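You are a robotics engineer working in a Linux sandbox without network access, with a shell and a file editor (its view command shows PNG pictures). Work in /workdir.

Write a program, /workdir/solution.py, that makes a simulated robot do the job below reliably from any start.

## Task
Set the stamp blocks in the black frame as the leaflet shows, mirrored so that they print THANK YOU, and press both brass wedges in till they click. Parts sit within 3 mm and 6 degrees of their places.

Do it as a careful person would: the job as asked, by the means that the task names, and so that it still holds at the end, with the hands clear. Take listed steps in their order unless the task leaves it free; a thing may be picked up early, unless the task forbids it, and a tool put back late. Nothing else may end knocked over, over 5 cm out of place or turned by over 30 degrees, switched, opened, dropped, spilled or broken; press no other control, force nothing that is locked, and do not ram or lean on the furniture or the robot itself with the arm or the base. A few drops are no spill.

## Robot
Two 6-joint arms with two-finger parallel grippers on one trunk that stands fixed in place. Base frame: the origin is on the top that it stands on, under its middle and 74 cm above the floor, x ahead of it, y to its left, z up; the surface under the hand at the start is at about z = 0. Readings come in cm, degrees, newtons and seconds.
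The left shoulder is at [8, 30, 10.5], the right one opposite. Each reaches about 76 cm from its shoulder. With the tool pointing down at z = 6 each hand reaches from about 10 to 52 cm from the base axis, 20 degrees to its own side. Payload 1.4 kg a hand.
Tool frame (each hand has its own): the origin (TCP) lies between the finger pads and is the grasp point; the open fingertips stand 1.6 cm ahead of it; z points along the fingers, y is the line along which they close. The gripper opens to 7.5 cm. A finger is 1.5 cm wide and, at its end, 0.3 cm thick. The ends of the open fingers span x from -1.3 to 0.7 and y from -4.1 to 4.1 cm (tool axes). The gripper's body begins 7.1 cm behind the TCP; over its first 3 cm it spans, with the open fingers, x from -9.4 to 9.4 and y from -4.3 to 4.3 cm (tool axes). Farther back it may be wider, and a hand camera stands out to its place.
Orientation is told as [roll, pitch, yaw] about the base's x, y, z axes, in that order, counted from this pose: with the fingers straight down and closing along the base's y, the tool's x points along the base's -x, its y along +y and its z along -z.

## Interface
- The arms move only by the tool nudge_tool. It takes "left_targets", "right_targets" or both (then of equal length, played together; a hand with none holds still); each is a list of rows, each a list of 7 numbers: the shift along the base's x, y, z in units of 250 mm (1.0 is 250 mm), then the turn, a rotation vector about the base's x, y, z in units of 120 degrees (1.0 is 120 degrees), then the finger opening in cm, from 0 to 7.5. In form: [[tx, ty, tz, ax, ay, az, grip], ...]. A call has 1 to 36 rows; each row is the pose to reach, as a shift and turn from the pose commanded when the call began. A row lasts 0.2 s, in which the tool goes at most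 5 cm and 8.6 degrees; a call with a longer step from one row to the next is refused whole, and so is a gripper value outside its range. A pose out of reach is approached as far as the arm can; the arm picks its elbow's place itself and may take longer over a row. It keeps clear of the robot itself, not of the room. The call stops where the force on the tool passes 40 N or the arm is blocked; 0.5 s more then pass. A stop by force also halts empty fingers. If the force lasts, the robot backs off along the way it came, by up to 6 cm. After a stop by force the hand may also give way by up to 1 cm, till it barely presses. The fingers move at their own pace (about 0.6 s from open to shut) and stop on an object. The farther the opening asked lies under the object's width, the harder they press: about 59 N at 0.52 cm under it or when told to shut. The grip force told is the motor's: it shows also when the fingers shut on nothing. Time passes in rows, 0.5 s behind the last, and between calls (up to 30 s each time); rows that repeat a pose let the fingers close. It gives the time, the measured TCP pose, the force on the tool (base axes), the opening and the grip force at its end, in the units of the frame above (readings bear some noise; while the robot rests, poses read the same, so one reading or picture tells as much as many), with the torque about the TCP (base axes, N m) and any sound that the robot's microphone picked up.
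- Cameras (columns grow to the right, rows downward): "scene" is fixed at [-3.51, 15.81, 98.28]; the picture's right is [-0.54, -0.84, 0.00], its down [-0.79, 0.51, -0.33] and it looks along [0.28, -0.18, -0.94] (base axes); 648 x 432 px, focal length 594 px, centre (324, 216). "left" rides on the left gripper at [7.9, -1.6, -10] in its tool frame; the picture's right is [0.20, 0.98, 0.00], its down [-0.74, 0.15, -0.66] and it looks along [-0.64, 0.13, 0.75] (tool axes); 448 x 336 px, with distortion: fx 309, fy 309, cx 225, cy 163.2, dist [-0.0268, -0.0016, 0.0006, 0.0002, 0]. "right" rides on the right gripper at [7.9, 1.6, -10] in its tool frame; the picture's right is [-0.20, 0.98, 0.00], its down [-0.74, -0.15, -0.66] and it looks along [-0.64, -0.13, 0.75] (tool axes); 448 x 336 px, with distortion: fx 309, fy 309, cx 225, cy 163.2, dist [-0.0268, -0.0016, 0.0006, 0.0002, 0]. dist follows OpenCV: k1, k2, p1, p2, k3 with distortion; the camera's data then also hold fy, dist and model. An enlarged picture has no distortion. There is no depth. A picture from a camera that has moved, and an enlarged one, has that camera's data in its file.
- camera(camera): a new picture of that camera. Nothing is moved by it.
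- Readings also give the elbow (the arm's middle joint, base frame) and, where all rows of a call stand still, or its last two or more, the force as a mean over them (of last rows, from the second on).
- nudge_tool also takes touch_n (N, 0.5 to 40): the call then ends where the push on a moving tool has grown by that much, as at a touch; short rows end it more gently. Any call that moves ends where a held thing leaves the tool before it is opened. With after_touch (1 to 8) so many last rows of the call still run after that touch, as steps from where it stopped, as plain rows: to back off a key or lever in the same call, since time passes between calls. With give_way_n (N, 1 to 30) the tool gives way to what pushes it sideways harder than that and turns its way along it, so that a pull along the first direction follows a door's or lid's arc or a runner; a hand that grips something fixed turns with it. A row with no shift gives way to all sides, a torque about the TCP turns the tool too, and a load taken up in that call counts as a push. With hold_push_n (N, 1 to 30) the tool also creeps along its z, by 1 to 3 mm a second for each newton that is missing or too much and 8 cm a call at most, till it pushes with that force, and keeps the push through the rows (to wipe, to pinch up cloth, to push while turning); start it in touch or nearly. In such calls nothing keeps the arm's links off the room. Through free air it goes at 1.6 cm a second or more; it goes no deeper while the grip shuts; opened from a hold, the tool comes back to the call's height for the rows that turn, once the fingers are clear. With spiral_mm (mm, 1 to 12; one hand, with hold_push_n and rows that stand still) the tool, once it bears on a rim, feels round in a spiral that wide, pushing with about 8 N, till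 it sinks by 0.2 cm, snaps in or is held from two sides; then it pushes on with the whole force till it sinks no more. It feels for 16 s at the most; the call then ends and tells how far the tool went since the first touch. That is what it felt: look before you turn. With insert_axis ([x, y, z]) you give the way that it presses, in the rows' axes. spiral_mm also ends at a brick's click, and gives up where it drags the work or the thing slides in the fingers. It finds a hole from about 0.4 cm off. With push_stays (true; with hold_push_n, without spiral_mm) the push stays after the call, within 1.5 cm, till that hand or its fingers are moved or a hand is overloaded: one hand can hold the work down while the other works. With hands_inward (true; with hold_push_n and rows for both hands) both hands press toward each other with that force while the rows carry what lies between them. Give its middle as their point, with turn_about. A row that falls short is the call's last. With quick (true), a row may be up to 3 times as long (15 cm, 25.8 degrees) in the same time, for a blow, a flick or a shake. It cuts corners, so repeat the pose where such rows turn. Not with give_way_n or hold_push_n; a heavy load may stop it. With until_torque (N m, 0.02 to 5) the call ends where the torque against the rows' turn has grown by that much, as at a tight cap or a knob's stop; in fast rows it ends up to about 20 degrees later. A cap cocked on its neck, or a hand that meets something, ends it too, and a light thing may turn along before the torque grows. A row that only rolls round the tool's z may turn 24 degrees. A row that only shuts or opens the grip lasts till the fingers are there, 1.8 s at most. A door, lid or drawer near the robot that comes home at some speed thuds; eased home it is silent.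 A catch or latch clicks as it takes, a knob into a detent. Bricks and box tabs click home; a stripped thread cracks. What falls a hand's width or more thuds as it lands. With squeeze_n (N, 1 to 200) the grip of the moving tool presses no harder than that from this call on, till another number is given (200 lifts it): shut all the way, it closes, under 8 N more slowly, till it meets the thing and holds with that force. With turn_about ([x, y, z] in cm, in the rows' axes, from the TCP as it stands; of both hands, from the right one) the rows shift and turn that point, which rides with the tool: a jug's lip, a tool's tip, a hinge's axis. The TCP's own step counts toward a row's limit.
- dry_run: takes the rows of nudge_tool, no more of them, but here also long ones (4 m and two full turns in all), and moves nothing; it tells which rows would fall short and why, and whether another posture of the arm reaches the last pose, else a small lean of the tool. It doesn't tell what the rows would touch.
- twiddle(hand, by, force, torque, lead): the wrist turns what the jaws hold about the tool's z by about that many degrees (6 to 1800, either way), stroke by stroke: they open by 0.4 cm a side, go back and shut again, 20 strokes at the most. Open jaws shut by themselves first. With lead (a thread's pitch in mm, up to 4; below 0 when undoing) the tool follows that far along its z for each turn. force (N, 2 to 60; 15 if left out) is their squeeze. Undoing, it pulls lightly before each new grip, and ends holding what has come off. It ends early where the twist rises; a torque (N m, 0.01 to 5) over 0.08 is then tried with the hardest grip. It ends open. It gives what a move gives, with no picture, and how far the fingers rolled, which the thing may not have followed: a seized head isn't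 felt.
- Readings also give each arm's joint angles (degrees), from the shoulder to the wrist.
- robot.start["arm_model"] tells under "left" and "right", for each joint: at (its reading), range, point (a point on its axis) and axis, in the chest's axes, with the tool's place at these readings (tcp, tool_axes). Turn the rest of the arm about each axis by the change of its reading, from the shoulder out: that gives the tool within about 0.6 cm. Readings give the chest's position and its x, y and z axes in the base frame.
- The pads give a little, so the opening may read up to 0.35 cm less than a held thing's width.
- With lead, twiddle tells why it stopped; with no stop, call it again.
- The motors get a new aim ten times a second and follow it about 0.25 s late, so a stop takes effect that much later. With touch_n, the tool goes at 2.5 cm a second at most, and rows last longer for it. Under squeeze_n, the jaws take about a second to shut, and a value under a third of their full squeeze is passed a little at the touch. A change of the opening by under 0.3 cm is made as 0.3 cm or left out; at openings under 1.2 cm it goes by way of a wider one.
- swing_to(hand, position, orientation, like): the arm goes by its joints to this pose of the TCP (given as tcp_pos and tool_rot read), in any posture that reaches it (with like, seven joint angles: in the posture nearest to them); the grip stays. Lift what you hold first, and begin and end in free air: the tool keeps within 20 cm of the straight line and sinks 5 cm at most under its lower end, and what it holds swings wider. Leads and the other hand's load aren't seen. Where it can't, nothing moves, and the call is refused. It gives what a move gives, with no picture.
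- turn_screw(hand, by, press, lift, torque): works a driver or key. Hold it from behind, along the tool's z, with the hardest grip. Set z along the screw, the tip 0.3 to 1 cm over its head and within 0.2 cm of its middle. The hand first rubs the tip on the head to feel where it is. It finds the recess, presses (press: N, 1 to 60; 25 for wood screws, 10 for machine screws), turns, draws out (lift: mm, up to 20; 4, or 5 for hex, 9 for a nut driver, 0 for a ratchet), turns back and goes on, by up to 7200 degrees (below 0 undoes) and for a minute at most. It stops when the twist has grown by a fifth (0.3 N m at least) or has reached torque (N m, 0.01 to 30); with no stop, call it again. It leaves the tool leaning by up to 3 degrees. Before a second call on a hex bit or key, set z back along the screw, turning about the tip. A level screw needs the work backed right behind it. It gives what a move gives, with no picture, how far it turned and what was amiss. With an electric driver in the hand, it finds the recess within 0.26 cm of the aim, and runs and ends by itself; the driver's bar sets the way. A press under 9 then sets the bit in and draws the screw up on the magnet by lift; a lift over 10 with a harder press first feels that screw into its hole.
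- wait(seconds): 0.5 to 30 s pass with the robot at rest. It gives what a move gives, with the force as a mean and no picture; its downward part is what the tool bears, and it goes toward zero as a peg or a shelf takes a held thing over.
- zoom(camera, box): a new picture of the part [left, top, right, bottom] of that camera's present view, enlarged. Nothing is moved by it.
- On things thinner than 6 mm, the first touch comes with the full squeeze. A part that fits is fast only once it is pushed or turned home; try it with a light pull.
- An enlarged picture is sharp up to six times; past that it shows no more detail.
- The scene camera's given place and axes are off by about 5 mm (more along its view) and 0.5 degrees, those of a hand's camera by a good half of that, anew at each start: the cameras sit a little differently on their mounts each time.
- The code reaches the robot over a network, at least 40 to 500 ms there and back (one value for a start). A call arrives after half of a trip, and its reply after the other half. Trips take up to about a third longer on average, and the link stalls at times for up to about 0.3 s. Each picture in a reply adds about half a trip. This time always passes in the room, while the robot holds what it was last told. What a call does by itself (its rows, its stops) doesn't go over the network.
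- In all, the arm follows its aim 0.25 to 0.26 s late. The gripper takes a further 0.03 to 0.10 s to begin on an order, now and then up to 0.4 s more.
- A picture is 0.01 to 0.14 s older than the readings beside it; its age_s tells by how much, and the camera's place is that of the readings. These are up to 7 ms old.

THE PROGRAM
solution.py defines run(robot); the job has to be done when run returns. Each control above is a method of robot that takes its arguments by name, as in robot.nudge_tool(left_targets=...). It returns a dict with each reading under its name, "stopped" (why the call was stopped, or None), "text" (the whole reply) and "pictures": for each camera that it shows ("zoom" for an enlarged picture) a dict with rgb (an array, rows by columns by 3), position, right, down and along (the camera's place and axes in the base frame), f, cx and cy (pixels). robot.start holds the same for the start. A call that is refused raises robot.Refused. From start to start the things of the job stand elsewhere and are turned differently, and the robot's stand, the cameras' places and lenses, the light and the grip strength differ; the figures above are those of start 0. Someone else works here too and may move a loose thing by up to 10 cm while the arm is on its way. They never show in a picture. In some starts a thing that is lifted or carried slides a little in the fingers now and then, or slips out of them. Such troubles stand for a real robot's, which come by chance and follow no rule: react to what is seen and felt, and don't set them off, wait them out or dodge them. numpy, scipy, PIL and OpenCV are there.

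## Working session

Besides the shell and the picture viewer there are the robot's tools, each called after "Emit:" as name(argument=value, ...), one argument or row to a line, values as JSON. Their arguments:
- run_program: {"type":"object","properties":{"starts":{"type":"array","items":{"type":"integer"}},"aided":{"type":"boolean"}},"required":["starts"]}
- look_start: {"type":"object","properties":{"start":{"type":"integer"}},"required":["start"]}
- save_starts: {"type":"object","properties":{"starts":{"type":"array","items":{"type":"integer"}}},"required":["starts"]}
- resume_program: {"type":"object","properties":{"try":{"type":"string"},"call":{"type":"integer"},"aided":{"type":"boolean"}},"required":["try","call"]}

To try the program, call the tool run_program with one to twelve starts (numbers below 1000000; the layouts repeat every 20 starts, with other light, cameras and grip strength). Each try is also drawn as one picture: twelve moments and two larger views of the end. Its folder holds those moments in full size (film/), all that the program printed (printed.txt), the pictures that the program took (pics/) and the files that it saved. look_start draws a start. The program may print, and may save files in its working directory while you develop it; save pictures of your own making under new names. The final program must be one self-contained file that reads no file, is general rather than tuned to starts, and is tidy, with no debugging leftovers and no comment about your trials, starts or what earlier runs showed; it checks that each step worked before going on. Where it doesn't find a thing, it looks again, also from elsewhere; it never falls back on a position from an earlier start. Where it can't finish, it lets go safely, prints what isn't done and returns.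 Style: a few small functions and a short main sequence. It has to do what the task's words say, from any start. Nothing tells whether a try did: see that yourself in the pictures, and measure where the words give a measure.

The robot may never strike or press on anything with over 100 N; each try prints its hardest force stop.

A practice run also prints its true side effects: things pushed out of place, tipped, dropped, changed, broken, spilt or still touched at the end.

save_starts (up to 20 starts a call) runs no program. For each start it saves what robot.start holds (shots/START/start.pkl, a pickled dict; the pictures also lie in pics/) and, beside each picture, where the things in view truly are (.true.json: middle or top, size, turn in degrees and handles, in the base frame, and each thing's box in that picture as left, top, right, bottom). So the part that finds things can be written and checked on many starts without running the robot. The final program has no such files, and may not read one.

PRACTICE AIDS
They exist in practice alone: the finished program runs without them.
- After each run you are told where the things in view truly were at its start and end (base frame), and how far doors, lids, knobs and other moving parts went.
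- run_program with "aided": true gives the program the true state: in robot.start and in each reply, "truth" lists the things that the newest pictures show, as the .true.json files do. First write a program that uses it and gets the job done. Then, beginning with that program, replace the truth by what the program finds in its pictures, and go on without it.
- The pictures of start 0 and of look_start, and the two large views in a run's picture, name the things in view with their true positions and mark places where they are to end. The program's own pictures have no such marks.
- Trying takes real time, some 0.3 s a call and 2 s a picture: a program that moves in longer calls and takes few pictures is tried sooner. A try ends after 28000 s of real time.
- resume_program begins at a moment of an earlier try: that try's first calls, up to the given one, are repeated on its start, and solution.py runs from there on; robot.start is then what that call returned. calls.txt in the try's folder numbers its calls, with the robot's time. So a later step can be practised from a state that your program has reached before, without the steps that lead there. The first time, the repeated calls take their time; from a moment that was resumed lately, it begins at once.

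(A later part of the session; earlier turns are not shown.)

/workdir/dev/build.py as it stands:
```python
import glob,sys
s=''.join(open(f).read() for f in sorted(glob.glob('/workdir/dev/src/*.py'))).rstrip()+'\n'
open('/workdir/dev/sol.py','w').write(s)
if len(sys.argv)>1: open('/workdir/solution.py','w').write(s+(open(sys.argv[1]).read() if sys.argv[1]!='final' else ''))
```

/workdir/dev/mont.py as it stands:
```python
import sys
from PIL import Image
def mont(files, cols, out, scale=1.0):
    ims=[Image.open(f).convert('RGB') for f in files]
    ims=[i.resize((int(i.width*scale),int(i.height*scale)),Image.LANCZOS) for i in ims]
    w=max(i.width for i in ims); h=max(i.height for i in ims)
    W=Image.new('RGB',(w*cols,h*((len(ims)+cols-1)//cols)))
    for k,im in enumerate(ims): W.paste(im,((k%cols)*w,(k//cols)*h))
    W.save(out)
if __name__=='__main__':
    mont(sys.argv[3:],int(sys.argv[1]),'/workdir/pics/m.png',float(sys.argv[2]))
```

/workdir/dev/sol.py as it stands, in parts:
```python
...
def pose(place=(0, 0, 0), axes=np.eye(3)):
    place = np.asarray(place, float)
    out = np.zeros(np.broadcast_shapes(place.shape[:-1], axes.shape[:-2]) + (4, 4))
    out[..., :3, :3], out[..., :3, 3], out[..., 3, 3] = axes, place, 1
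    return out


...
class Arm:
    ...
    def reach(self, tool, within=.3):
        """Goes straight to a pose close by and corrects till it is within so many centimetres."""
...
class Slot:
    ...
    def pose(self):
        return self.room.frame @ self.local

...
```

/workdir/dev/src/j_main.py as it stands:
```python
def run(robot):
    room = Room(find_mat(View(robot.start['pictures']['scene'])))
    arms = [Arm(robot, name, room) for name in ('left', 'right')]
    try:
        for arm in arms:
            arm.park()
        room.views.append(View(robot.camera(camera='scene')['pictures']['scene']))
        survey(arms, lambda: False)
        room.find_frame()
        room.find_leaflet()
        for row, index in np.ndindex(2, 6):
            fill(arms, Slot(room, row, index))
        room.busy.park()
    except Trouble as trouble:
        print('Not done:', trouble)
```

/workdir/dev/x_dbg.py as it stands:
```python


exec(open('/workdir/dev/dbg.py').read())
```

Emit:
run_program(
  starts=[0,1,7],
  aided=true,
)

```text
start 0: the program ran to its end; ended at 851 s after 453 calls; force stops 0; side effects: none; picture: runs/012_start0/film.png
truly, at the start (base frame, cm): letter block middle [36.7, -5.6, 1.9], turned -54.0 degrees; letter block middle [34.1, 2.4, 1.9], turned -87.0 degrees; letter block middle [43.3, -20.1, 1.3], turned 151.0 degrees; letter block middle [18.1, -0.9, 1.9], turned 25.0 degrees; letter block middle [21.8, 18.0, 1.9], turned -170.0 degrees; flower block middle [27.5, -24.1, 1.9], turned 175.0 degrees; letter block middle [33.0, 9.8, 1.9], turned 106.0 degrees; letter block middle [34.0, -23.9, 1.9], turned -107.0 degrees; letter block middle [18.5, 4.7, 1.9], turned 103.0 degrees; heart block middle [12.7, -16.4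, 0.8], turned -3.0 degrees; brass wedge middle [18.1, 13.7, 1.3], turned 66.0 degrees; brass wedge middle [28.5, 22.5, 1.3], turned 24.0 degrees; leaflet middle [55.8, 7.2, 13.3], turned -97.0 degrees; craft mat middle [27.5, -1.0, 0.3], turned -90.0 degrees; stamp frame middle [26.0, -1.0, 1.7], turned -90.0 degrees
truly, at the end (base frame, cm): letter block middle [28.1, 3.0, 2.9], turned -90.0 degrees; letter block middle [28.2, 1.4, 2.9], turned -90.0 degrees; letter block middle [28.1, -0.2, 2.9], turned -90.0 degrees; letter block middle [28.2, -1.8, 2.9], turned -90.0 degrees; letter block middle [28.2, -3.5, 2.9], turned -90.0 degrees; flower block middle [27.5, -24.1, 1.9], turned 175.0 degrees; letter block middle [33.0, 9.8, 1.9], turned 106.0 degrees; letter block middle [34.0, -23.9, 1.9], turned -107.0 degrees; letter block middle [18.5, 4.7, 1.9], turned 103.0 degrees; heart block middle [12.7, -16.4, 0.8], turned -3.0 degrees; brass wedge middle [22.4, 17.0, 1.3], turned 173.0 degrees; leaflet middle [56.1, 7.0, 13.3], turned -97.0 degrees; craft mat middle [27.5, -1.0, 0.3], turned -90.0 degrees; stamp frame middle [26.0, -1.0, 1.7], turned -90.0 degrees
K: the part is not where it was
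wedge: the part is not where it was
wedge: the part is not held as it should be
wedge: it was not found
wedge: the part is not where it was
wedge: the part is not where it was
wedge: the part is not held as it should be
wedge: the part cannot be made out
wedge: the part is not where it was
wedge: the part is not held as it should be
wedge: it was not found
Not done: the wedge could not be set

start 1: the program ran to its end; ended at 562 s after 334 calls; force stops 1, the hardest at 41 N; side effects: wedge is still touched; picture: runs/012_start1/film.png
truly, at the start (base frame, cm): letter block middle [39.6, 6.2, 1.9], turned 109.0 degrees; letter block middle [39.7, -19.7, 1.9], turned 135.0 degrees; letter block middle [46.0, 15.8, 1.3], turned 139.0 degrees; letter block middle [26.3, 20.5, 1.9], turned -53.0 degrees; letter block middle [31.8, 21.9, 1.9], turned 94.0 degrees; flower block middle [22.5, 14.0, 1.9], turned 8.0 degrees; letter block middle [42.0, -4.8, 1.9], turned 131.0 degrees; letter block middle [40.1, -24.3, 1.9], turned 131.0 degrees; letter block middle [31.6, 8.5, 1.9], turned 92.0 degrees; heart block middle [34.3, -20.6, 1.9], turned 125.0 degrees; brass wedge middle [45.4, 22.5, 1.0], turned -13.0 degrees; brass wedge middle [29.2, 14.9, 1.3], turned 54.0 degrees; stamp frame middle [31.0, -1.0, 1.7], turned -90.0 degrees; craft mat middle [32.5, -1.0, 0.3], turned -90.0 degrees; leaflet middle [61.4, -5.1, 13.3], turned -99.0 degrees
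truly, at the end (base frame, cm): letter block middle [33.2, 3.0, 2.9], turned -90.0 degrees; letter block middle [33.2, 1.4, 2.9], turned -90.0 degrees; letter block middle [33.2, -0.2, 2.9], turned -89.0 degrees; letter block middle [33.4, -1.8, 3.2], turned -90.0 degrees; letter block middle [33.4, -3.6, 3.2], turned -90.0 degrees; flower block middle [22.5, 14.0, 1.9], turned 8.0 degrees; letter block middle [42.0, -4.8, 1.9], turned 131.0 degrees; letter block middle [40.1, -24.3, 1.9], turned 131.0 degrees; letter block middle [31.6, 8.5, 1.9], turned 92.0 degrees; brass wedge middle [33.4, 17.0, 1.7], turned -150.0 degrees; brass wedge middle [34.3, -3.6, 5.9], turned -90.0 degrees; stamp frame middle [31.1, -0.9, 1.7], turned -90.0 degrees; craft mat middle [32.5, -1.0, 0.3], turned -90.0 degrees; leaflet middle [61.4, -5.1, 13.3], turned -99.0 degrees
wedge: the hand was stopped
Not done: the hand was stopped

start 7: the program ran to its end; ended at 1169 s after 689 calls; force stops 1, the hardest at 40 N; side effects: none; picture: runs/012_start7/film.png
truly, at the start (base frame, cm): letter block middle [46.9, -18.5, 1.3], turned 177.0 degrees; letter block middle [41.4, -15.2, 1.9], turned -136.0 degrees; letter block middle [42.9, 6.6, 1.9], turned 43.0 degrees; letter block middle [20.9, 18.5, 1.9], turned 156.0 degrees; letter block middle [32.8, 21.8, 1.9], turned -125.0 degrees; flower block middle [29.8, 14.3, 1.9], turned 69.0 degrees; letter block middle [40.1, 14.4, 1.9], turned -81.0 degrees; letter block middle [39.7, -26.3, 1.5], turned 10.0 degrees; letter block middle [27.1, 9.6, 1.9], turned 87.0 degrees; heart block middle [31.5, -9.7, 1.9], turned 2.0 degrees; brass wedge middle [44.5, 21.4, 1.3], turned -1.0 degrees; brass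 wedge middle [24.9, 21.3, 1.3], turned -145.0 degrees; leaflet middle [60.1, -7.8, 13.3], turned -87.0 degrees; stamp frame middle [31.0, -1.0, 1.7], turned -90.0 degrees; craft mat middle [32.5, -1.0, 0.3], turned -90.0 degrees
truly, at the end (base frame, cm): letter block middle [33.3, 3.0, 3.2], turned -90.0 degrees; letter block middle [33.1, 1.4, 2.9], turned -90.0 degrees; letter block middle [33.1, -0.2, 2.9], turned -90.0 degrees; letter block middle [33.1, -1.8, 2.9], turned -90.0 degrees; letter block middle [33.2, -3.4, 2.9], turned -90.0 degrees; flower block middle [28.8, 3.0, 2.9], turned 90.0 degrees; letter block middle [28.8, 1.4, 2.9], turned -90.0 degrees; letter block middle [28.8, -0.2, 2.9], turned -90.0 degrees; letter block middle [28.8, -1.8, 2.9], turned -90.0 degrees; heart block middle [28.9, -3.4, 2.9], turned -90.0 degrees; brass wedge middle [33.1, -5.0, 2.9], turned -92.0 degrees; brass wedge middle [28.8, -5.0, 2.9], turned -92.0 degrees; stamp frame middle [31.0, -0.9, 1.7], turned -90.0 degrees; craft mat middle [32.5, -1.0, 0.3], turned -90.0 degrees
wedge: the part is not where it was
wedge: it was not found
wedge: the part is not where it was
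wedge: it was not found
wedge: the part is not where it was
wedge: it was not found
```

```bash
cd /workdir
sed -n '/fill K/,/fill A/p' runs/012_start7/dbg.txt | cut -c1-190
```

```text
  63   108  ==== fill K cpu 21
  63   108   examine K [ 47.68 -18.     1.2 ] up[-0. -0.  1.] ev[3.26 0.6  0.   0.  ]
  63   108   take K [ 47.68 -18.     1.2 ] up[-0. -0.  1.] ev[3.26 0.6  0.   0.  ]
  63   108    grip right lean 15 pad [0.34 0.   0.88] axis 1 [ 16.  31.  86.  48.  -3. -14.]
  66   116    measure new m 0.30 sh 1.00 [57.   -6.84  1.4 ] err [ 8.77 12.13 -0.33] yaw 155/177.0 tilt 88/0
  67   116    measure new m 0.17 sh 0.75 [60.95 -2.92  1.4 ] err [20.01 -8.41 -1.1 ] yaw 18/43.0 tilt 90/0
  68   116    measure new m 0.82 sh 1.00 None? [ 60.8  -14.35   1.  ] up[ 0.  1. -0.] ev[ 0.    0.   -1.24 -0.67] err [13.19  3.75 -0.3 ] yaw 161/177.0 tilt 90/0
  69   116    measure new m 0.32 sh 1.00 [ 65.24 -15.88   1.4 ] err [17.88  2.2  -0.08] yaw 172/177.0 tilt 83/0
  70   116    measure new m 0.14 sh 1.00 [ 64.64 -27.51   1.4 ] err [17.02 -8.35 -0.3 ] yaw -1/177.0 tilt 90/0
  71   116    measure known m 1.88 sh 1.00 K [ 47.71 -17.98   1.2 ] up[-0. -0.  1.] ev[5.14 1.24 0.   0.  ] err [0.06 0.02 0.  ] yaw 177/177.0 tilt 0/0
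  71   116    grip right lean 15 pad [0.34 0.   0.88] axis 1 [ 16.  31.  86.  49.  -4. -15.]
  74   124    reach [ 0.03  0.01  0.01  0.16 -0.05  0.11]
  76   127   taken right opening 1.89
  76   127   place slot
  76   127   seat right lean 15
  77   132    at [ 0.63  0.17  4.5   0.1   0.51 -0.58] short [-0.2  -0.16 -0.71] F [ 1.6 -0.5 -0.5] 23
  78   132    frame True [31.   -1.03  1.6 ] err [-0.   -0.03  0.  ] yaw -90/-90.0 tilt 0/0
  79   132    see_load [0.39 0.56] change [-0.07  0.01 -0.02  0.08  0.49 -0.  ] err [-0.03  0.01 -0.13] yaw -91/-91.0 tilt 0/1
  80   135    at [ 0.42 -0.04  1.09  7.29 -0.38  0.36] short [0.05 0.03 0.51] F [-1.4  0.1 -0.1] 7
  81   136    at [ 0.41  0.11  1.62  8.02 -0.02  0.23] short [ 0.04 -0.12 -0.02] F [-1.3  1.4  2.8] 2
  82   137    at [ 0.43 -0.1   1.7   7.94  0.06 -0.03] short [ 0.02  0.1  -0.1 ] F [-2.8  1.3  0.3] 2
  83   138    at [ 0.44 -0.04  1.64  7.94  0.06 -0.11] short [ 0.02  0.05 -0.05] F [-1.2  1.1 -0.1] 2
  84   140    at [ 0.49  0.    1.03  8.32  0.1  -0.13] short [-0.03  0.02 -0.11] F [-0.2  0.5  0.5] 2
  85   141    at [ 0.45 -0.2   0.88  8.24 -0.02 -0.21] short [-0.   -0.25  0.02] F [0.3 1.7 0. ] 2
  86   142    at [ 0.33 -0.43  0.8   3.59  0.11  0.34] short [ 0.11  0.29 -0.46] F [ 1.7 -1.4 -0.1] 5
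  87   144    at [ 0.34 -0.31  0.68 -0.35  0.36 -0.01] short [ 0.09  0.29 -0.64] F [ 1.9 -3.1  2.4] 4
  88   145    at [ 0.39 -0.24  0.7  -0.56  0.66 -0.15] short [ 0.06  0.23 -0.66] F [-0.7 -0.2  8.1] 2
  89   146    at [ 0.39 -0.2   0.67 -0.31  0.51 -0.14] short [ 0.05  0.19 -0.63] F [ 1.  -2.2  8.7] 2
  90   147    at [ 0.39 -0.19  0.61 -0.31  0.5   0.06] short [ 0.05  0.17 -0.57] F [-1.3 -0.2 13. ] 2
  91   148    at [ 0.38 -0.17  0.58 -0.13  0.35 -0.09] short [ 0.07  0.17 -0.54] F [ 0.7 -2.  14.2] 2
  92   150    at [ 0.31 -0.14  0.55  0.01 -0.32 -0.25] short [-0.48  0.12 -0.49] F [ 2.4 -4.4 14.9] 3
  93   151    at [ 0.22 -0.07  0.47 -0.09 -0.43 -0.14] short [-0.22  0.06 -0.42] F [ 5.4  -4.49 16.8 ] 2
  93   151    release
  94   152     STOPPED stopped in row 1 (right hand): the force on the tool passed its limit at 40 N (the readings are from after the stop); the commanded pose is now the measured one
  95   154  ==== fill N cpu 23
  95   154   examine N [ 42.2  -14.73   1.8 ] up[0. 0. 1.] ev[4.19 2.23 0.   0.  ]
  95   154   take N [ 42.2  -14.73   1.8 ] up[0. 0. 1.] ev[4.19 2.23 0.   0.  ]
  95   154    grip right lean 15 pad [0.34 0.   0.88] axis 1 [22. 22. 98. 46.  7. 24.]
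  98   157    measure new m 0.38 sh 0.76 [ 64.52 -24.17   1.4 ] err [23.24 -8.81 -0.9 ] yaw 7/-136.0 tilt 90/0
  99   157    measure new m -0.20 sh 1.00 [57.39 -5.73  1.4 ] err [18.07  9.74 -0.9 ] yaw 110/-136.0 tilt 90/0
 100   157    measure known m 2.32 sh 1.00 N [ 42.17 -14.66   1.8 ] up[-0. -0.  1.] ev[5.88 4.12 0.   0.  ] err [0.02 0.04 0.  ] yaw -136/-136.0 tilt 0/0
 100   157    grip right lean 15 pad [0.34 0.   0.88] axis 1 [22. 22. 98. 46.  7. 24.]
 108   170    reach [ 0.01 -0.01  0.11  0.02 -0.16 -0.02]
 110   173   taken right opening 1.89
 110   173   place slot
 110   173   seat right lean 15
 111   176    at [ 0.57  0.2   4.43  0.34  0.65 -0.31] short [-0.14 -0.18 -0.62] F [ 1.5 -1.1  0. ] 12
 112   176    frame True [31.01 -1.03  1.6 ] err [ 0.01 -0.03  0.  ] yaw -90/-90.0 tilt 0/0
 113   176    see_load [0.8  0.53] change [-0.04  0.04 -0.13  0.02  2.05  0.02] err [-0.04 -0.03  0.12] yaw -90/-90.0 tilt 1/1
 114   179    at [ 0.53  0.1   1.12  7.09 -0.49  0.35] short [-0.06 -0.13  0.48] F [ 1.5 -1.9  0.2] 7
 115   180    at [ 0.46 -0.12  1.68  8.42 -0.17  0.04] short [-0.    0.13 -0.08] F [-0.6  1.6  0.4] 2
 116   181    at [ 0.43 -0.07  1.65  8.16  0.14  0.06] short [ 0.04  0.11 -0.07] F [-0.4 -0.3 -0.1] 2
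 117   182    at [ 0.46 -0.07  1.69  8.16  0.05  0.07] short [ 0.01  0.1  -0.11] F [ 1.4 -0.8 -1.4] 2
 118   184    at [0.43 0.02 1.7  8.15 0.05 0.09] short [ 0.02 -0.01 -0.12] F [-0.4 -1.  -1. ] 2
 119   185    at [ 0.38  0.12  1.06  8.1  -0.05 -0.22] short [ 0.06 -0.12 -0.13] F [ 0.5 -0.1  0.6] 3
 120   186    at [ 0.34 -0.    0.62  8.26  0.35 -0.17] short [ 0.07 -0.48  0.29] F [-0.91  2.3   0.3 ] 2
 121   188    at [0.4  0.03 0.66 4.32 0.39 0.09] short [ 0.03 -0.15 -0.31] F [ 4.71 -4.19 -1.5 ] 5
 122   189    at [ 0.32 -0.04  0.09  0.07 -0.    0.36] short [ 0.14  0.03 -0.05] F [-2.51  3.49  0.4 ] 5
 123   190    at [ 0.14 -0.02  0.06 -0.25 -0.2  -0.27] short [-0.33 -0.03 -0.01] F [ 1.7 -0.9 -0.4] 2
 124   192    at [ 0.11 -0.02  0.06 -0.25 -0.2  -0.19] short [-0.12 -0.01 -0.01] F [ 1.8  0.  -0.5] 2
 124   192    release
 126   195  ==== fill A cpu 25
```

```bash
cd /workdir && grep -n "seat\|TEXT\|STOPP\|TROUBLE\|fill\|end" runs/012_start7/dbg.txt | cut -c1-170 | head -60; awk '/fill wedge/{f=1} f&&/seat/{g=1} g{print} /fill flower/{exit}' runs/012_start7/dbg.txt | cut -c1-190
```

```text
24:  63   108  ==== fill K cpu 21
38:  76   127   seat right lean 15
57:  94   152     STOPPED stopped in row 1 (right hand): the force on the tool passed its limit at 40 N (the readings are from after the stop); the commanded pose is now 
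58:  95   154  ==== fill N cpu 23
69: 110   173   seat right lean 15
85: 126   195  ==== fill A cpu 25
95: 139   217   seat left lean 0
112: 156   244  ==== fill H cpu 27
134: 192   298   seat right lean 15
147: 205   316  ==== fill T cpu 31
156: 215   338   seat left lean -0
173: 232   362  ==== fill wedge cpu 33
205: 281   460    TEXT right hand out of reach, approached as far as the arm can: row 19 (row 19: the arm would meet the robot's body; short by 0.5 cm and 1.0 degrees)
211: 290   473   seat right lean 52
232: 312   504  ==== fill flower cpu 47
241: 326   529   seat left lean -0
257: 342   550  ==== fill U cpu 48
266: 354   565   seat left lean -0
282: 370   586  ==== fill O cpu 49
305: 402   643   seat right lean 15
320: 417   664  ==== fill Y cpu 53
342: 444   710   seat left lean 0
355: 457   731  ==== fill heart cpu 56
377: 485   782   seat right lean 15
397: 506   811  ==== fill wedge cpu 59
402: 510   818    TROUBLE in take the part is not where it was
422: 563   921    TROUBLE in take the part is not where it was
443: 630  1050    TROUBLE in take the part is not where it was
460: 665  1131   seat right lean 52
481: 689  1169  end cpu 95
 290   473   seat right lean 52
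 291   476    at [ -9.74  -2.12   5.32  34.37 -34.33  29.79] short [ 0.01  0.13 -0.25] F [-6.22  3.06  1.8 ] 14
 292   480    at [-0.07 -0.04  4.15  0.3  -0.16 -0.54] short [ 0.07  0.06 -0.36] F [ 0.31 -1.1  -0.2 ] 14
 293   480    frame True [31.   -0.98  1.6 ] err [-0.    0.02  0.  ] yaw -90/-90.0 tilt 0/0
 294   480    see_load [0.91 0.7 ] change [ 0.19  0.01  0.13  0.09 -1.47  0.09] err [-0.05  0.05  0.06] yaw -91/-91.0 tilt 1/1
 295   483    at [ 0.05  0.14  1.4   7.19 -0.04 -0.17] short [-0.04 -0.17  0.21] F [-1.   0.2  0.1] 8
 296   484    at [ 0.12 -0.02  1.42  7.9  -0.05 -0.02] short [-0.11  0.01  0.18] F [-0.7  0.6 -0.6] 2
 297   485    at [-0.01 -0.09  1.49  7.94  0.06  0.19] short [0.01 0.09 0.1 ] F [-0.3  1.5  0.1] 2
 298   486    at [ 0.04 -0.07  1.55  8.03 -0.02  0.04] short [-0.01  0.09  0.05] F [-0.7  0.2 -0.7] 2
 299   487    at [ 0.07 -0.03  1.55  8.03 -0.02 -0.02] short [-0.06  0.03  0.05] F [-0.2 -0.3 -1. ] 2
 300   488    at [-0.09  0.2   1.48  8.78  0.39 -0.08] short [ 0.1  -0.16 -0.56] F [ 0.9 -0.5  0.7] 2
 301   489    at [-0.07 -0.14  0.96  8.26  0.12 -0.07] short [ 0.06 -0.31 -0.05] F [-0.2  2.3 -0.4] 3
 302   491    at [-0.09  0.02  0.38  3.91 -0.27 -0.32] short [ 0.1  -0.13 -0.04] F [ 0.4  0.4 -0.5] 6
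 303   493    at [ 0.02  0.04  0.06 -0.01  0.04 -0.01] short [-0.02 -0.04 -0.01] F [ 0.7 -0.9  0.2] 4
 304   494    at [-0.02  0.02  0.05 -0.02  0.14  0.08] short [ 0.04  0.02 -0.29] F [0.8 0.3 2.1] 2
 305   495    at [-0.07  0.05  0.02 -0.02  0.24  0.08] short [ 0.05 -0.02 -0.27] F [ 1.8 -0.6  4.9] 2
 306   496    at [-0.11  0.01  0.01 -0.08  0.84  0.2 ] short [ 0.01  0.03 -0.28] F [ 2.5 -0.   5.9] 2
 307   497    at [-0.12  0.01 -0.01 -0.11  1.25  0.2 ] short [-0.01  0.   -0.27] F [ 4.   -0.31  5.5 ] 2
 308   498    at [-0.15  0.02 -0.02 -0.25  1.33  0.06] short [ 0.03 -0.01 -0.29] F [ 4.7  -2.51  8.5 ] 2
 309   500    at [-0.15  0.02 -0.01 -0.16  1.17  0.16] short [ 0.04 -0.08  0.06] F [ 5.4  -1.61  8.  ] 3
 309   500    release
 312   504  ==== fill flower cpu 47
```

```bash
cd /workdir
awk '/fill wedge/{f=1} f' runs/012_start0/dbg.txt | grep -v "measure new m -\|measure new m 0.[0-4]" | cut -c1-200 | head -70
```

```text
 225   390  ==== fill wedge cpu 36
 225   390   examine wedge [17.84 12.7   1.25] up[ 1. -0. -0.] ev[3.35 2.39 2.75 1.18]
 225   390   take wedge [17.84 12.7   1.25] up[ 1. -0. -0.] ev[3.35 2.39 2.75 1.18]
 225   390    grip left lean -0 pad [ 0.33 -0.    0.  ] axis 1 [-65.  -6. 132.  53.   2. -50.]
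 230   403    measure known m 2.34 sh 1.00 wedge? [17.87 12.71  1.25] up[ 1. -0. -0.] ev[4.48 3.33 4.09 1.1 ] err [ 0.02  0.01 -0.05] yaw -164/66.0 tilt 90/90
 230   403    grip left lean -0 pad [ 0.33  0.   -0.  ] axis 1 [-65.  -5. 132.  53.   2. -50.]
 233   411    reach [ 0.03 -0.04 -0.04 -0.25 -0.18  0.1 ]
 235   414   taken left opening 1.86
 235   414   place (array([36.25, 14.  ,  1.25]), array([1., 0., 0.]), 'lean -0')
 235   414   put_down
 238   419    see_load [0.95 0.59] change [ 0.17 -0.05  0.04 -0.04 -2.5  -0.01] err [ 0.08 -0.05 -0.14] yaw 127/-155.0 tilt 87/90
 242   426    reach [-0.02  0.02  0.04 -0.09 -0.09 -0.05]
 242   426    release
 245   429    measure known m 2.51 sh 1.00 wedge? [36.14 13.93  1.25] up[ 1. -0. -0.] ev[5.73 4.51 5.34 2.13] err [-0.01  0.13 -0.05] yaw -132/85.0 tilt 90/90
 245   429   examine wedge? [ 46.1  -10.45   1.15] up[ 0.  0. -1.] ev[ 0.69 -0.2   0.27 -0.35]
 248   435    measure known m -0.20 sh 1.00 [ 46.1  -10.45   1.15] err [12.8  14.23 -0.9 ] yaw 171/-107.0 tilt 90/0
 254   451    measure known m -0.91 sh 1.00 [ 46.1  -10.45   1.15] err [12.29 14.43 -0.85] yaw 171/-107.0 tilt 180/0
 254   451   examine wedge [28.3  21.57  1.25] up[ 1. -0. -0.] ev[3.16 2.23 1.87 1.91]
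 254   451   take wedge [28.3  21.57  1.25] up[ 1. -0. -0.] ev[3.16 2.23 1.87 1.91]
 254   451    grip left lean 0 pad [ 0.33 -0.   -0.  ] axis 1 [-11.   1. 126.  52.   3.  61.]
 259   464    measure known m 2.30 sh 1.00 wedge [28.27 21.57  1.25] up[ 1.  0. -0.] ev[4.34 2.93 2.53 2.84] err [ 0.02  0.07 -0.05] yaw -68/19.0 tilt 90/90
 259   464    grip left lean 0 pad [ 0.33 -0.    0.  ] axis 1 [-11.   1. 126.  52.   3.  61.]
 263   472    reach [ 0.01  0.01  0.1  -0.   -0.04  0.12]
 265   476   taken left opening 1.85
 265   476   place (array([22.25, 16.  ,  1.25]), array([1., 0., 0.]), 'lean -0')
 265   476   put_down
 268   480    see_load [1.03 0.53] change [-0.06 -0.05 -0.11  0.03 -0.61 -0.05] err [-0.03  0.11  0.06] yaw 151/123.0 tilt 91/90
 274   490    reach [ 0.03 -0.03 -0.08  0.02  0.05  0.02]
 274   490    release
 277   493    measure known m 2.43 sh 1.00 wedge [22.17 16.01  1.25] up[ 1.  0. -0.] ev[5.56 3.45 3.08 3.58] err [ 0.02  0.01 -0.05] yaw -137/173.0 tilt 90/90
 277   493   examine wedge? [36.14 13.93  1.25] up[ 1. -0. -0.] ev[5.73 4.51 5.34 2.13]
 280   498    measure known m 0.18 sh 0.26 [36.14 13.93  1.25] err [-0.    0.04 -0.05] yaw -156/162.0 tilt 90/90
 284   507    measure known m 2.38 sh 1.00 wedge [36.21 13.83  1.25] up[ 1. -0. -0.] ev[7.   5.08 5.9  2.26] err [ 0.06  0.03 -0.05] yaw -132/162.0 tilt 90/90
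 284   507   take wedge [36.21 13.83  1.25] up[ 1. -0. -0.] ev[7.   5.08 5.9  2.26]
 284   507    grip right lean -38 pad [ 0.33 -0.    0.79] axis 1 [  40.   56.   58.   58.   39. -100.]
 289   520    measure known m 0.90 sh 1.00 None? [36.29 13.66  1.75] up[ 0.   1.  -0.1] ev[0. 0. 0. 0.] err [ 0.14 -0.14  0.45] yaw 29/162.0 tilt 94/90
 289   520    TROUBLE in take the part is not where it was
 289   520   examine wedge [22.17 16.01  1.25] up[ 1.  0. -0.] ev[5.56 3.45 3.08 3.58]
 289   520   take wedge [22.17 16.01  1.25] up[ 1.  0. -0.] ev[5.56 3.45 3.08 3.58]
 289   520    grip right lean -38 pad [0.33 0.   0.79] axis 1 [ 88.  51.  68.  60. -36.  95.]
 292   536    TEXT right hand out of reach, approached as far as the arm can: row 14 (row 14: the arm would meet the robot's body; short by 0.5 cm and 3.0 degrees)
 294   536    measure known m 1.31 sh 1.00 wedge [22.21 15.94  1.25] up[ 1.  0. -0.] ev[6.03 4.23 3.45 3.93] err [ 0.06 -0.06 -0.05] yaw -178/173.0 tilt 90/90
 294   536    grip right lean -38 pad [0.33 0.   0.79] axis 1 [ 88.  51.  68.  60. -36.  94.]
 296   542    TEXT right hand out of reach, approached as far as the arm can: row 1 (row 1: the arm would meet the robot's body; short by 0.4 cm and 1.0 degrees)
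 297   543    TEXT right hand out of reach, approached as far as the arm can: row 1 (row 1: the arm would meet the robot's body; short by 0.4 cm and 1.0 degrees)
 298   544    TEXT right hand out of reach, approached as far as the arm can: row 1 (row 1: the arm would meet the robot's body; short by 0.4 cm and 1.0 degrees)
 299   545    TEXT right hand out of reach, approached as far as the arm can: row 1 (row 1: the arm would meet the robot's body; short by 0.5 cm and 1.0 degrees)
 300   546    TEXT right hand out of reach, approached as far as the arm can: row 1 (row 1: the arm would meet the robot's body; short by 0.4 cm and 1.0 degrees)
 301   547    TEXT right hand out of reach, approached as far as the arm can: row 1 (row 1: the arm would meet the robot's body; short by 0.3 cm and 0.0 degrees)
 302   548    TEXT right hand out of reach, approached as far as the arm can: row 2 (row 2: the arm would meet the robot's body; short by 0.8 cm and 1.0 degrees)
 303   549    TEXT right hand out of reach, approached as far as the arm can: row 2 (row 2: the arm would meet the robot's body; short by 0.9 cm and 1.0 degrees)
 304   550    TEXT right hand out of reach, approached as far as the arm can: row 2 (row 2: the arm would meet the robot's body; short by 1.0 cm and 1.0 degrees)
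 305   552    TEXT right hand out of reach, approached as far as the arm can: row 2 (row 2: the arm would meet the robot's body; short by 1.0 cm and 1.0 degrees)
 305   552    reach [ 0.87  0.38 -4.67 -3.74 -1.22  3.41]
 307   554    TEXT right hand out of reach, approached as far as the arm can: row 4 (row 4: the arm would meet the robot's body; short by 0.3 cm and 2.0 degrees)
 307   554    TROUBLE in take the part is not held as it should be
 307   554   examine None? [ 12.46 -17.33   0.8 ] up[-1. -0. -0.] ev[ 0.    0.   -1.43 -1.41]
 310   560    measure known m -2.60 sh 0.00 [ 12.46 -17.33   0.8 ] err [-0.09  0.08  0.  ] yaw 18/-3.0 tilt 90/90
 313   565    measure known m 1.46 sh 1.00 None? [ 12.51 -17.38   0.8 ] up[ 1. -0. -0.] ev[ 1.69  1.48 -1.27 -1.29] err [-0.04  0.03  0.  ] yaw -25/-3.0 tilt 90/90
 316   570    measure known m 1.91 sh 1.00 heart [ 12.48 -17.4    0.8 ] up[ 1. -0. -0.] ev[ 3.09  2.68 -1.14 -1.16] err [-0.07  0.01  0.  ] yaw 109/-3.0 tilt 90/90
 316   570   examine None? [54.4  -0.69  1.  ] up[-0.  1. -0.] ev[ 0.    0.   -1.39 -0.58]
 319   576    measure known m -0.47 sh 1.00 [54.4  -0.69  1.  ] err [ 17.68 -13.92  -0.5 ] yaw 131/162.0 tilt 90/90
 325   590    measure known m -2.17 sh 1.00 [54.4  -0.69  1.  ] err [ 18.33 -14.76  -0.3 ] yaw 162/162.0 tilt 90/90
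 325   590   examine None? [36.29 13.66  1.75] up[ 0.   1.  -0.1] ev[0. 0. 0. 0.]
 328   594    measure known m 2.64 sh 1.00 wedge [36.2  13.81  1.25] up[ 1. -0. -0.] ev[1.97 0.9  1.41 0.09] err [ 0.05  0.01 -0.05] yaw -146/162.0 tilt 90/90
 328   594   examine wedge [36.2  13.81  1.25] up[ 1. -0. -0.] ev[1.97 0.9  1.41 0.09]
 328   594   take wedge [36.2  13.81  1.25] up[ 1. -0. -0.] ev[1.97 0.9  1.41 0.09]
 328   594    grip right lean -38 pad [0.33 0.   0.79] axis 1 [  39.   56.   59.   57.   39. -100.]
 333   608    measure known m 0.39 sh 1.00 [36.2  13.81  1.25] err [ 0.03  0.05 -0.05] yaw 108/162.0 tilt 90/90
 333   608    TROUBLE in take the part is not where it was
```

```bash
cd /workdir && awk '/fill wedge/{n++} n==2' runs/012_start7/dbg.txt | grep -v "measure new m -\|measure new m 0.[0-4]\| at " | cut -c1-200 | head -42; sed -n '200,206p' runs/012_start7/dbg.txt | cut -c1-200
```

```text
 506   811  ==== fill wedge cpu 59
 506   811   examine wedge [ 23.9  -10.36   1.25] up[ 1. -0.  0.] ev[5.98 4.04 4.36 2.67]
 506   811   take wedge [ 23.9  -10.36   1.25] up[ 1. -0.  0.] ev[5.98 4.04 4.36 2.67]
 506   811    grip right lean -37 pad [0.33 0.   0.79] axis 1 [ 84.  -6. 149.  32. -35.  99.]
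 510   818    measure known m 0.44 sh 1.00 [ 23.9  -10.36   1.25] err [-0.03 -0.   -0.05] yaw -54/-173.0 tilt 90/90
 510   818    TROUBLE in take the part is not where it was
 510   818   examine None? [ 60.8  -14.35   1.  ] up[ 0.  1. -0.] ev[ 0.    0.   -1.24 -0.67]
 513   824    measure known m -0.43 sh 1.00 [ 60.8  -14.35   1.  ] err [27.19 -9.56 -1.9 ] yaw 174/-92.0 tilt 90/0
 519   839    measure known m -2.07 sh 1.00 [ 60.8  -14.35   1.  ] err [ 25.7  -10.22  -1.7 ] yaw 160/-92.0 tilt 0/0
 519   839   examine None? [54.9   3.34  0.94] up[-1.   0.1  0. ] ev[ 0.    0.   -1.64 -1.56]
 522   843    measure known m -0.15 sh 1.00 [54.9   3.34  0.94] err [21.85  0.41 -2.2 ] yaw 80/-90.0 tilt 90/50
 525   847    measure known m -1.06 sh 0.84 [54.9   3.34  0.94] err [20.12 -1.22 -2.4 ] yaw -118/-90.0 tilt 90/50
 525   847   survey
 546   887    measure new m 0.52 sh 1.00 [57.35 -7.84  1.4 ] err [23.55 -3.17 -1.69] yaw 174/-92.0 tilt 85/0
 555   902    measure new m 2.70 sh 1.00 wedge? [ 23.96 -10.4    1.25] up[ 1. -0. -0.] ev[1.95 1.23 1.54 0.43] err [ 0.01 -0.   -0.05] yaw 130/-173.0 tilt 90/90
 555   902   examine wedge? [ 23.96 -10.4    1.25] up[ 1. -0. -0.] ev[1.95 1.23 1.54 0.43]
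 559   911    measure known m 2.60 sh 1.00 wedge [ 23.92 -10.35   1.25] up[ 1.  0. -0.] ev[3.7  2.09 2.31 1.49] err [-0.03  0.05 -0.05] yaw -137/-173.0 tilt 90/90
 559   911   take wedge [ 23.92 -10.35   1.25] up[ 1.  0. -0.] ev[3.7  2.09 2.31 1.49]
 559   911    grip right lean -38 pad [0.33 0.   0.79] axis 1 [ 84.  -7. 150.  32. -35. 100.]
 563   921    measure known m 0.48 sh 1.00 [ 23.92 -10.35   1.25] err [-0.03 -0.   -0.05] yaw -49/-173.0 tilt 90/90
 563   921    TROUBLE in take the part is not where it was
 563   921   survey
 578   947    look right  doubts 1
 592   975   survey
 612  1016    measure new m 0.75 sh 1.00 None? [ 23.97 -10.59   1.8 ] up[-0.1  1.  -0.1] ev[0. 0. 0. 0.] err [ 0.02 -0.19  0.5 ] yaw 93/-173.0 tilt 98/90
 620  1028    measure known m 1.24 sh 0.69 wedge? [ 23.9  -10.38   1.25] up[ 1. -0. -0.] ev[1.17 1.   0.45 0.46] err [-0.05  0.02 -0.05] yaw 117/-173.0 tilt 90/90
 622  1028    measure new m 0.67 sh 0.74 None? [ 58.01 -13.05   1.  ] up[0. 1. 0.] ev[ 0.    0.   -0.44 -0.19] err [24.16 -8.55 -1.9 ] yaw 172/-92.0 tilt 90/0
 622  1028   examine wedge? [ 23.9  -10.38   1.25] up[ 1. -0. -0.] ev[1.17 1.   0.45 0.46]
 626  1038    measure known m 2.62 sh 1.00 wedge [ 23.93 -10.38   1.25] up[ 1.  0. -0.] ev[3.02 1.93 1.44 1.56] err [-0.02  0.02 -0.05] yaw -154/-173.0 tilt 90/90
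 626  1038   take wedge [ 23.93 -10.38   1.25] up[ 1.  0. -0.] ev[3.02 1.93 1.44 1.56]
 626  1038    grip right lean -38 pad [ 0.33 -0.    0.79] axis 1 [ 84.  -7. 150.  31. -35. 100.]
 630  1050    measure known m 0.32 sh 1.00 [ 23.93 -10.38   1.25] err [-0.03 -0.   -0.05] yaw -64/-173.0 tilt 90/90
 630  1050    TROUBLE in take the part is not where it was
 630  1050   examine None? [ 58.01 -13.05   1.  ] up[0. 1. 0.] ev[ 0.    0.   -0.44 -0.19]
 636  1070    measure known m 0.02 sh 1.00 [ 58.01 -13.05   1.  ] err [ 24.4  -10.01  -1.7 ] yaw -3/-92.0 tilt 0/0
 641  1085    measure known m 0.60 sh 1.00 None? [ 58.16 -12.43   0.8 ] up[1. 0. 0.] ev[ 0.    0.   -1.4  -1.47] err [24.31 -7.93 -2.1 ] yaw -38/-92.0 tilt 90/0
 644  1090    measure known m 0.09 sh 1.00 [ 58.16 -12.43   0.8 ] err [25.69 -7.29 -1.9 ] yaw 171/-92.0 tilt 90/0
 644  1090   survey
 655  1107    measure new m 2.55 sh 1.00 wedge [ 23.99 -10.36   1.25] up[ 1. -0. -0.] ev[1.88 0.95 0.99 1.32] err [ 0.04  0.04 -0.05] yaw 135/-173.0 tilt 90/90
 655  1107   examine wedge [ 23.99 -10.36   1.25] up[ 1. -0. -0.] ev[1.88 0.95 0.99 1.32]
 655  1107   take wedge [ 23.99 -10.36   1.25] up[ 1. -0. -0.] ev[1.88 0.95 0.99 1.32]
 655  1107    grip right lean -38 pad [0.33 0.   0.79] axis 1 [ 84.  -6. 149.  32. -35. 100.]
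 274   436    release
 277   439    measure known m 2.48 sh 1.00 wedge? [ 23.82 -10.35   1.25] up[ 1. -0.  0.] ev[4.67 3.55 4.28 2.61] err [-0.13  0.05 -0.05] yaw 38/-14.0 tilt 90/90
 277   439   examine wedge [24.07 15.45  1.25] up[ 1. -0. -0.] ev[5.4  4.14 3.57 3.78]
 277   439   take wedge [24.07 15.45  1.25] up[ 1. -0. -0.] ev[5.4  4.14 3.57 3.78]
 277   439    grip right lean -38 pad [ 0.33 -0.    0.79] axis 1 [ 87.  44.  78.  54. -35.  97.]
 281   460    TEXT right hand out of reach, approached as far as the arm can: row 19 (row 19: the arm would meet the robot's body; short by 0.5 cm and 1.0 degrees)
 283   460    measure known m 1.18 sh 1.00 wedge [23.99 15.44  1.25] up[ 1.  0. -0.] ev[6.01 4.81 4.12 4.47] err [-0.06 -0.06 -0.05] yaw -153/23.0 tilt 90/90
```

```bash
cd /workdir && python3 dev/mont.py 4 1 runs/012_start0/d0289_m.jpg runs/012_start0/d0333_m.jpg runs/012_start7/d0510_m.jpg runs/012_start7/d0612_m.jpg runs/012_start0/d0238_load.jpg runs/012_start7/d0079_load.jpg runs/012_start7/d0294_load.jpg $(ls runs/012_start7/d*_load.jpg | sed -n 3p) $(ls runs/012_start7/d*_frame.jpg | sed -n '1p;5p;6p;12p') && cp pics/m.png pics/m2.png
```

```text
(no output)
```

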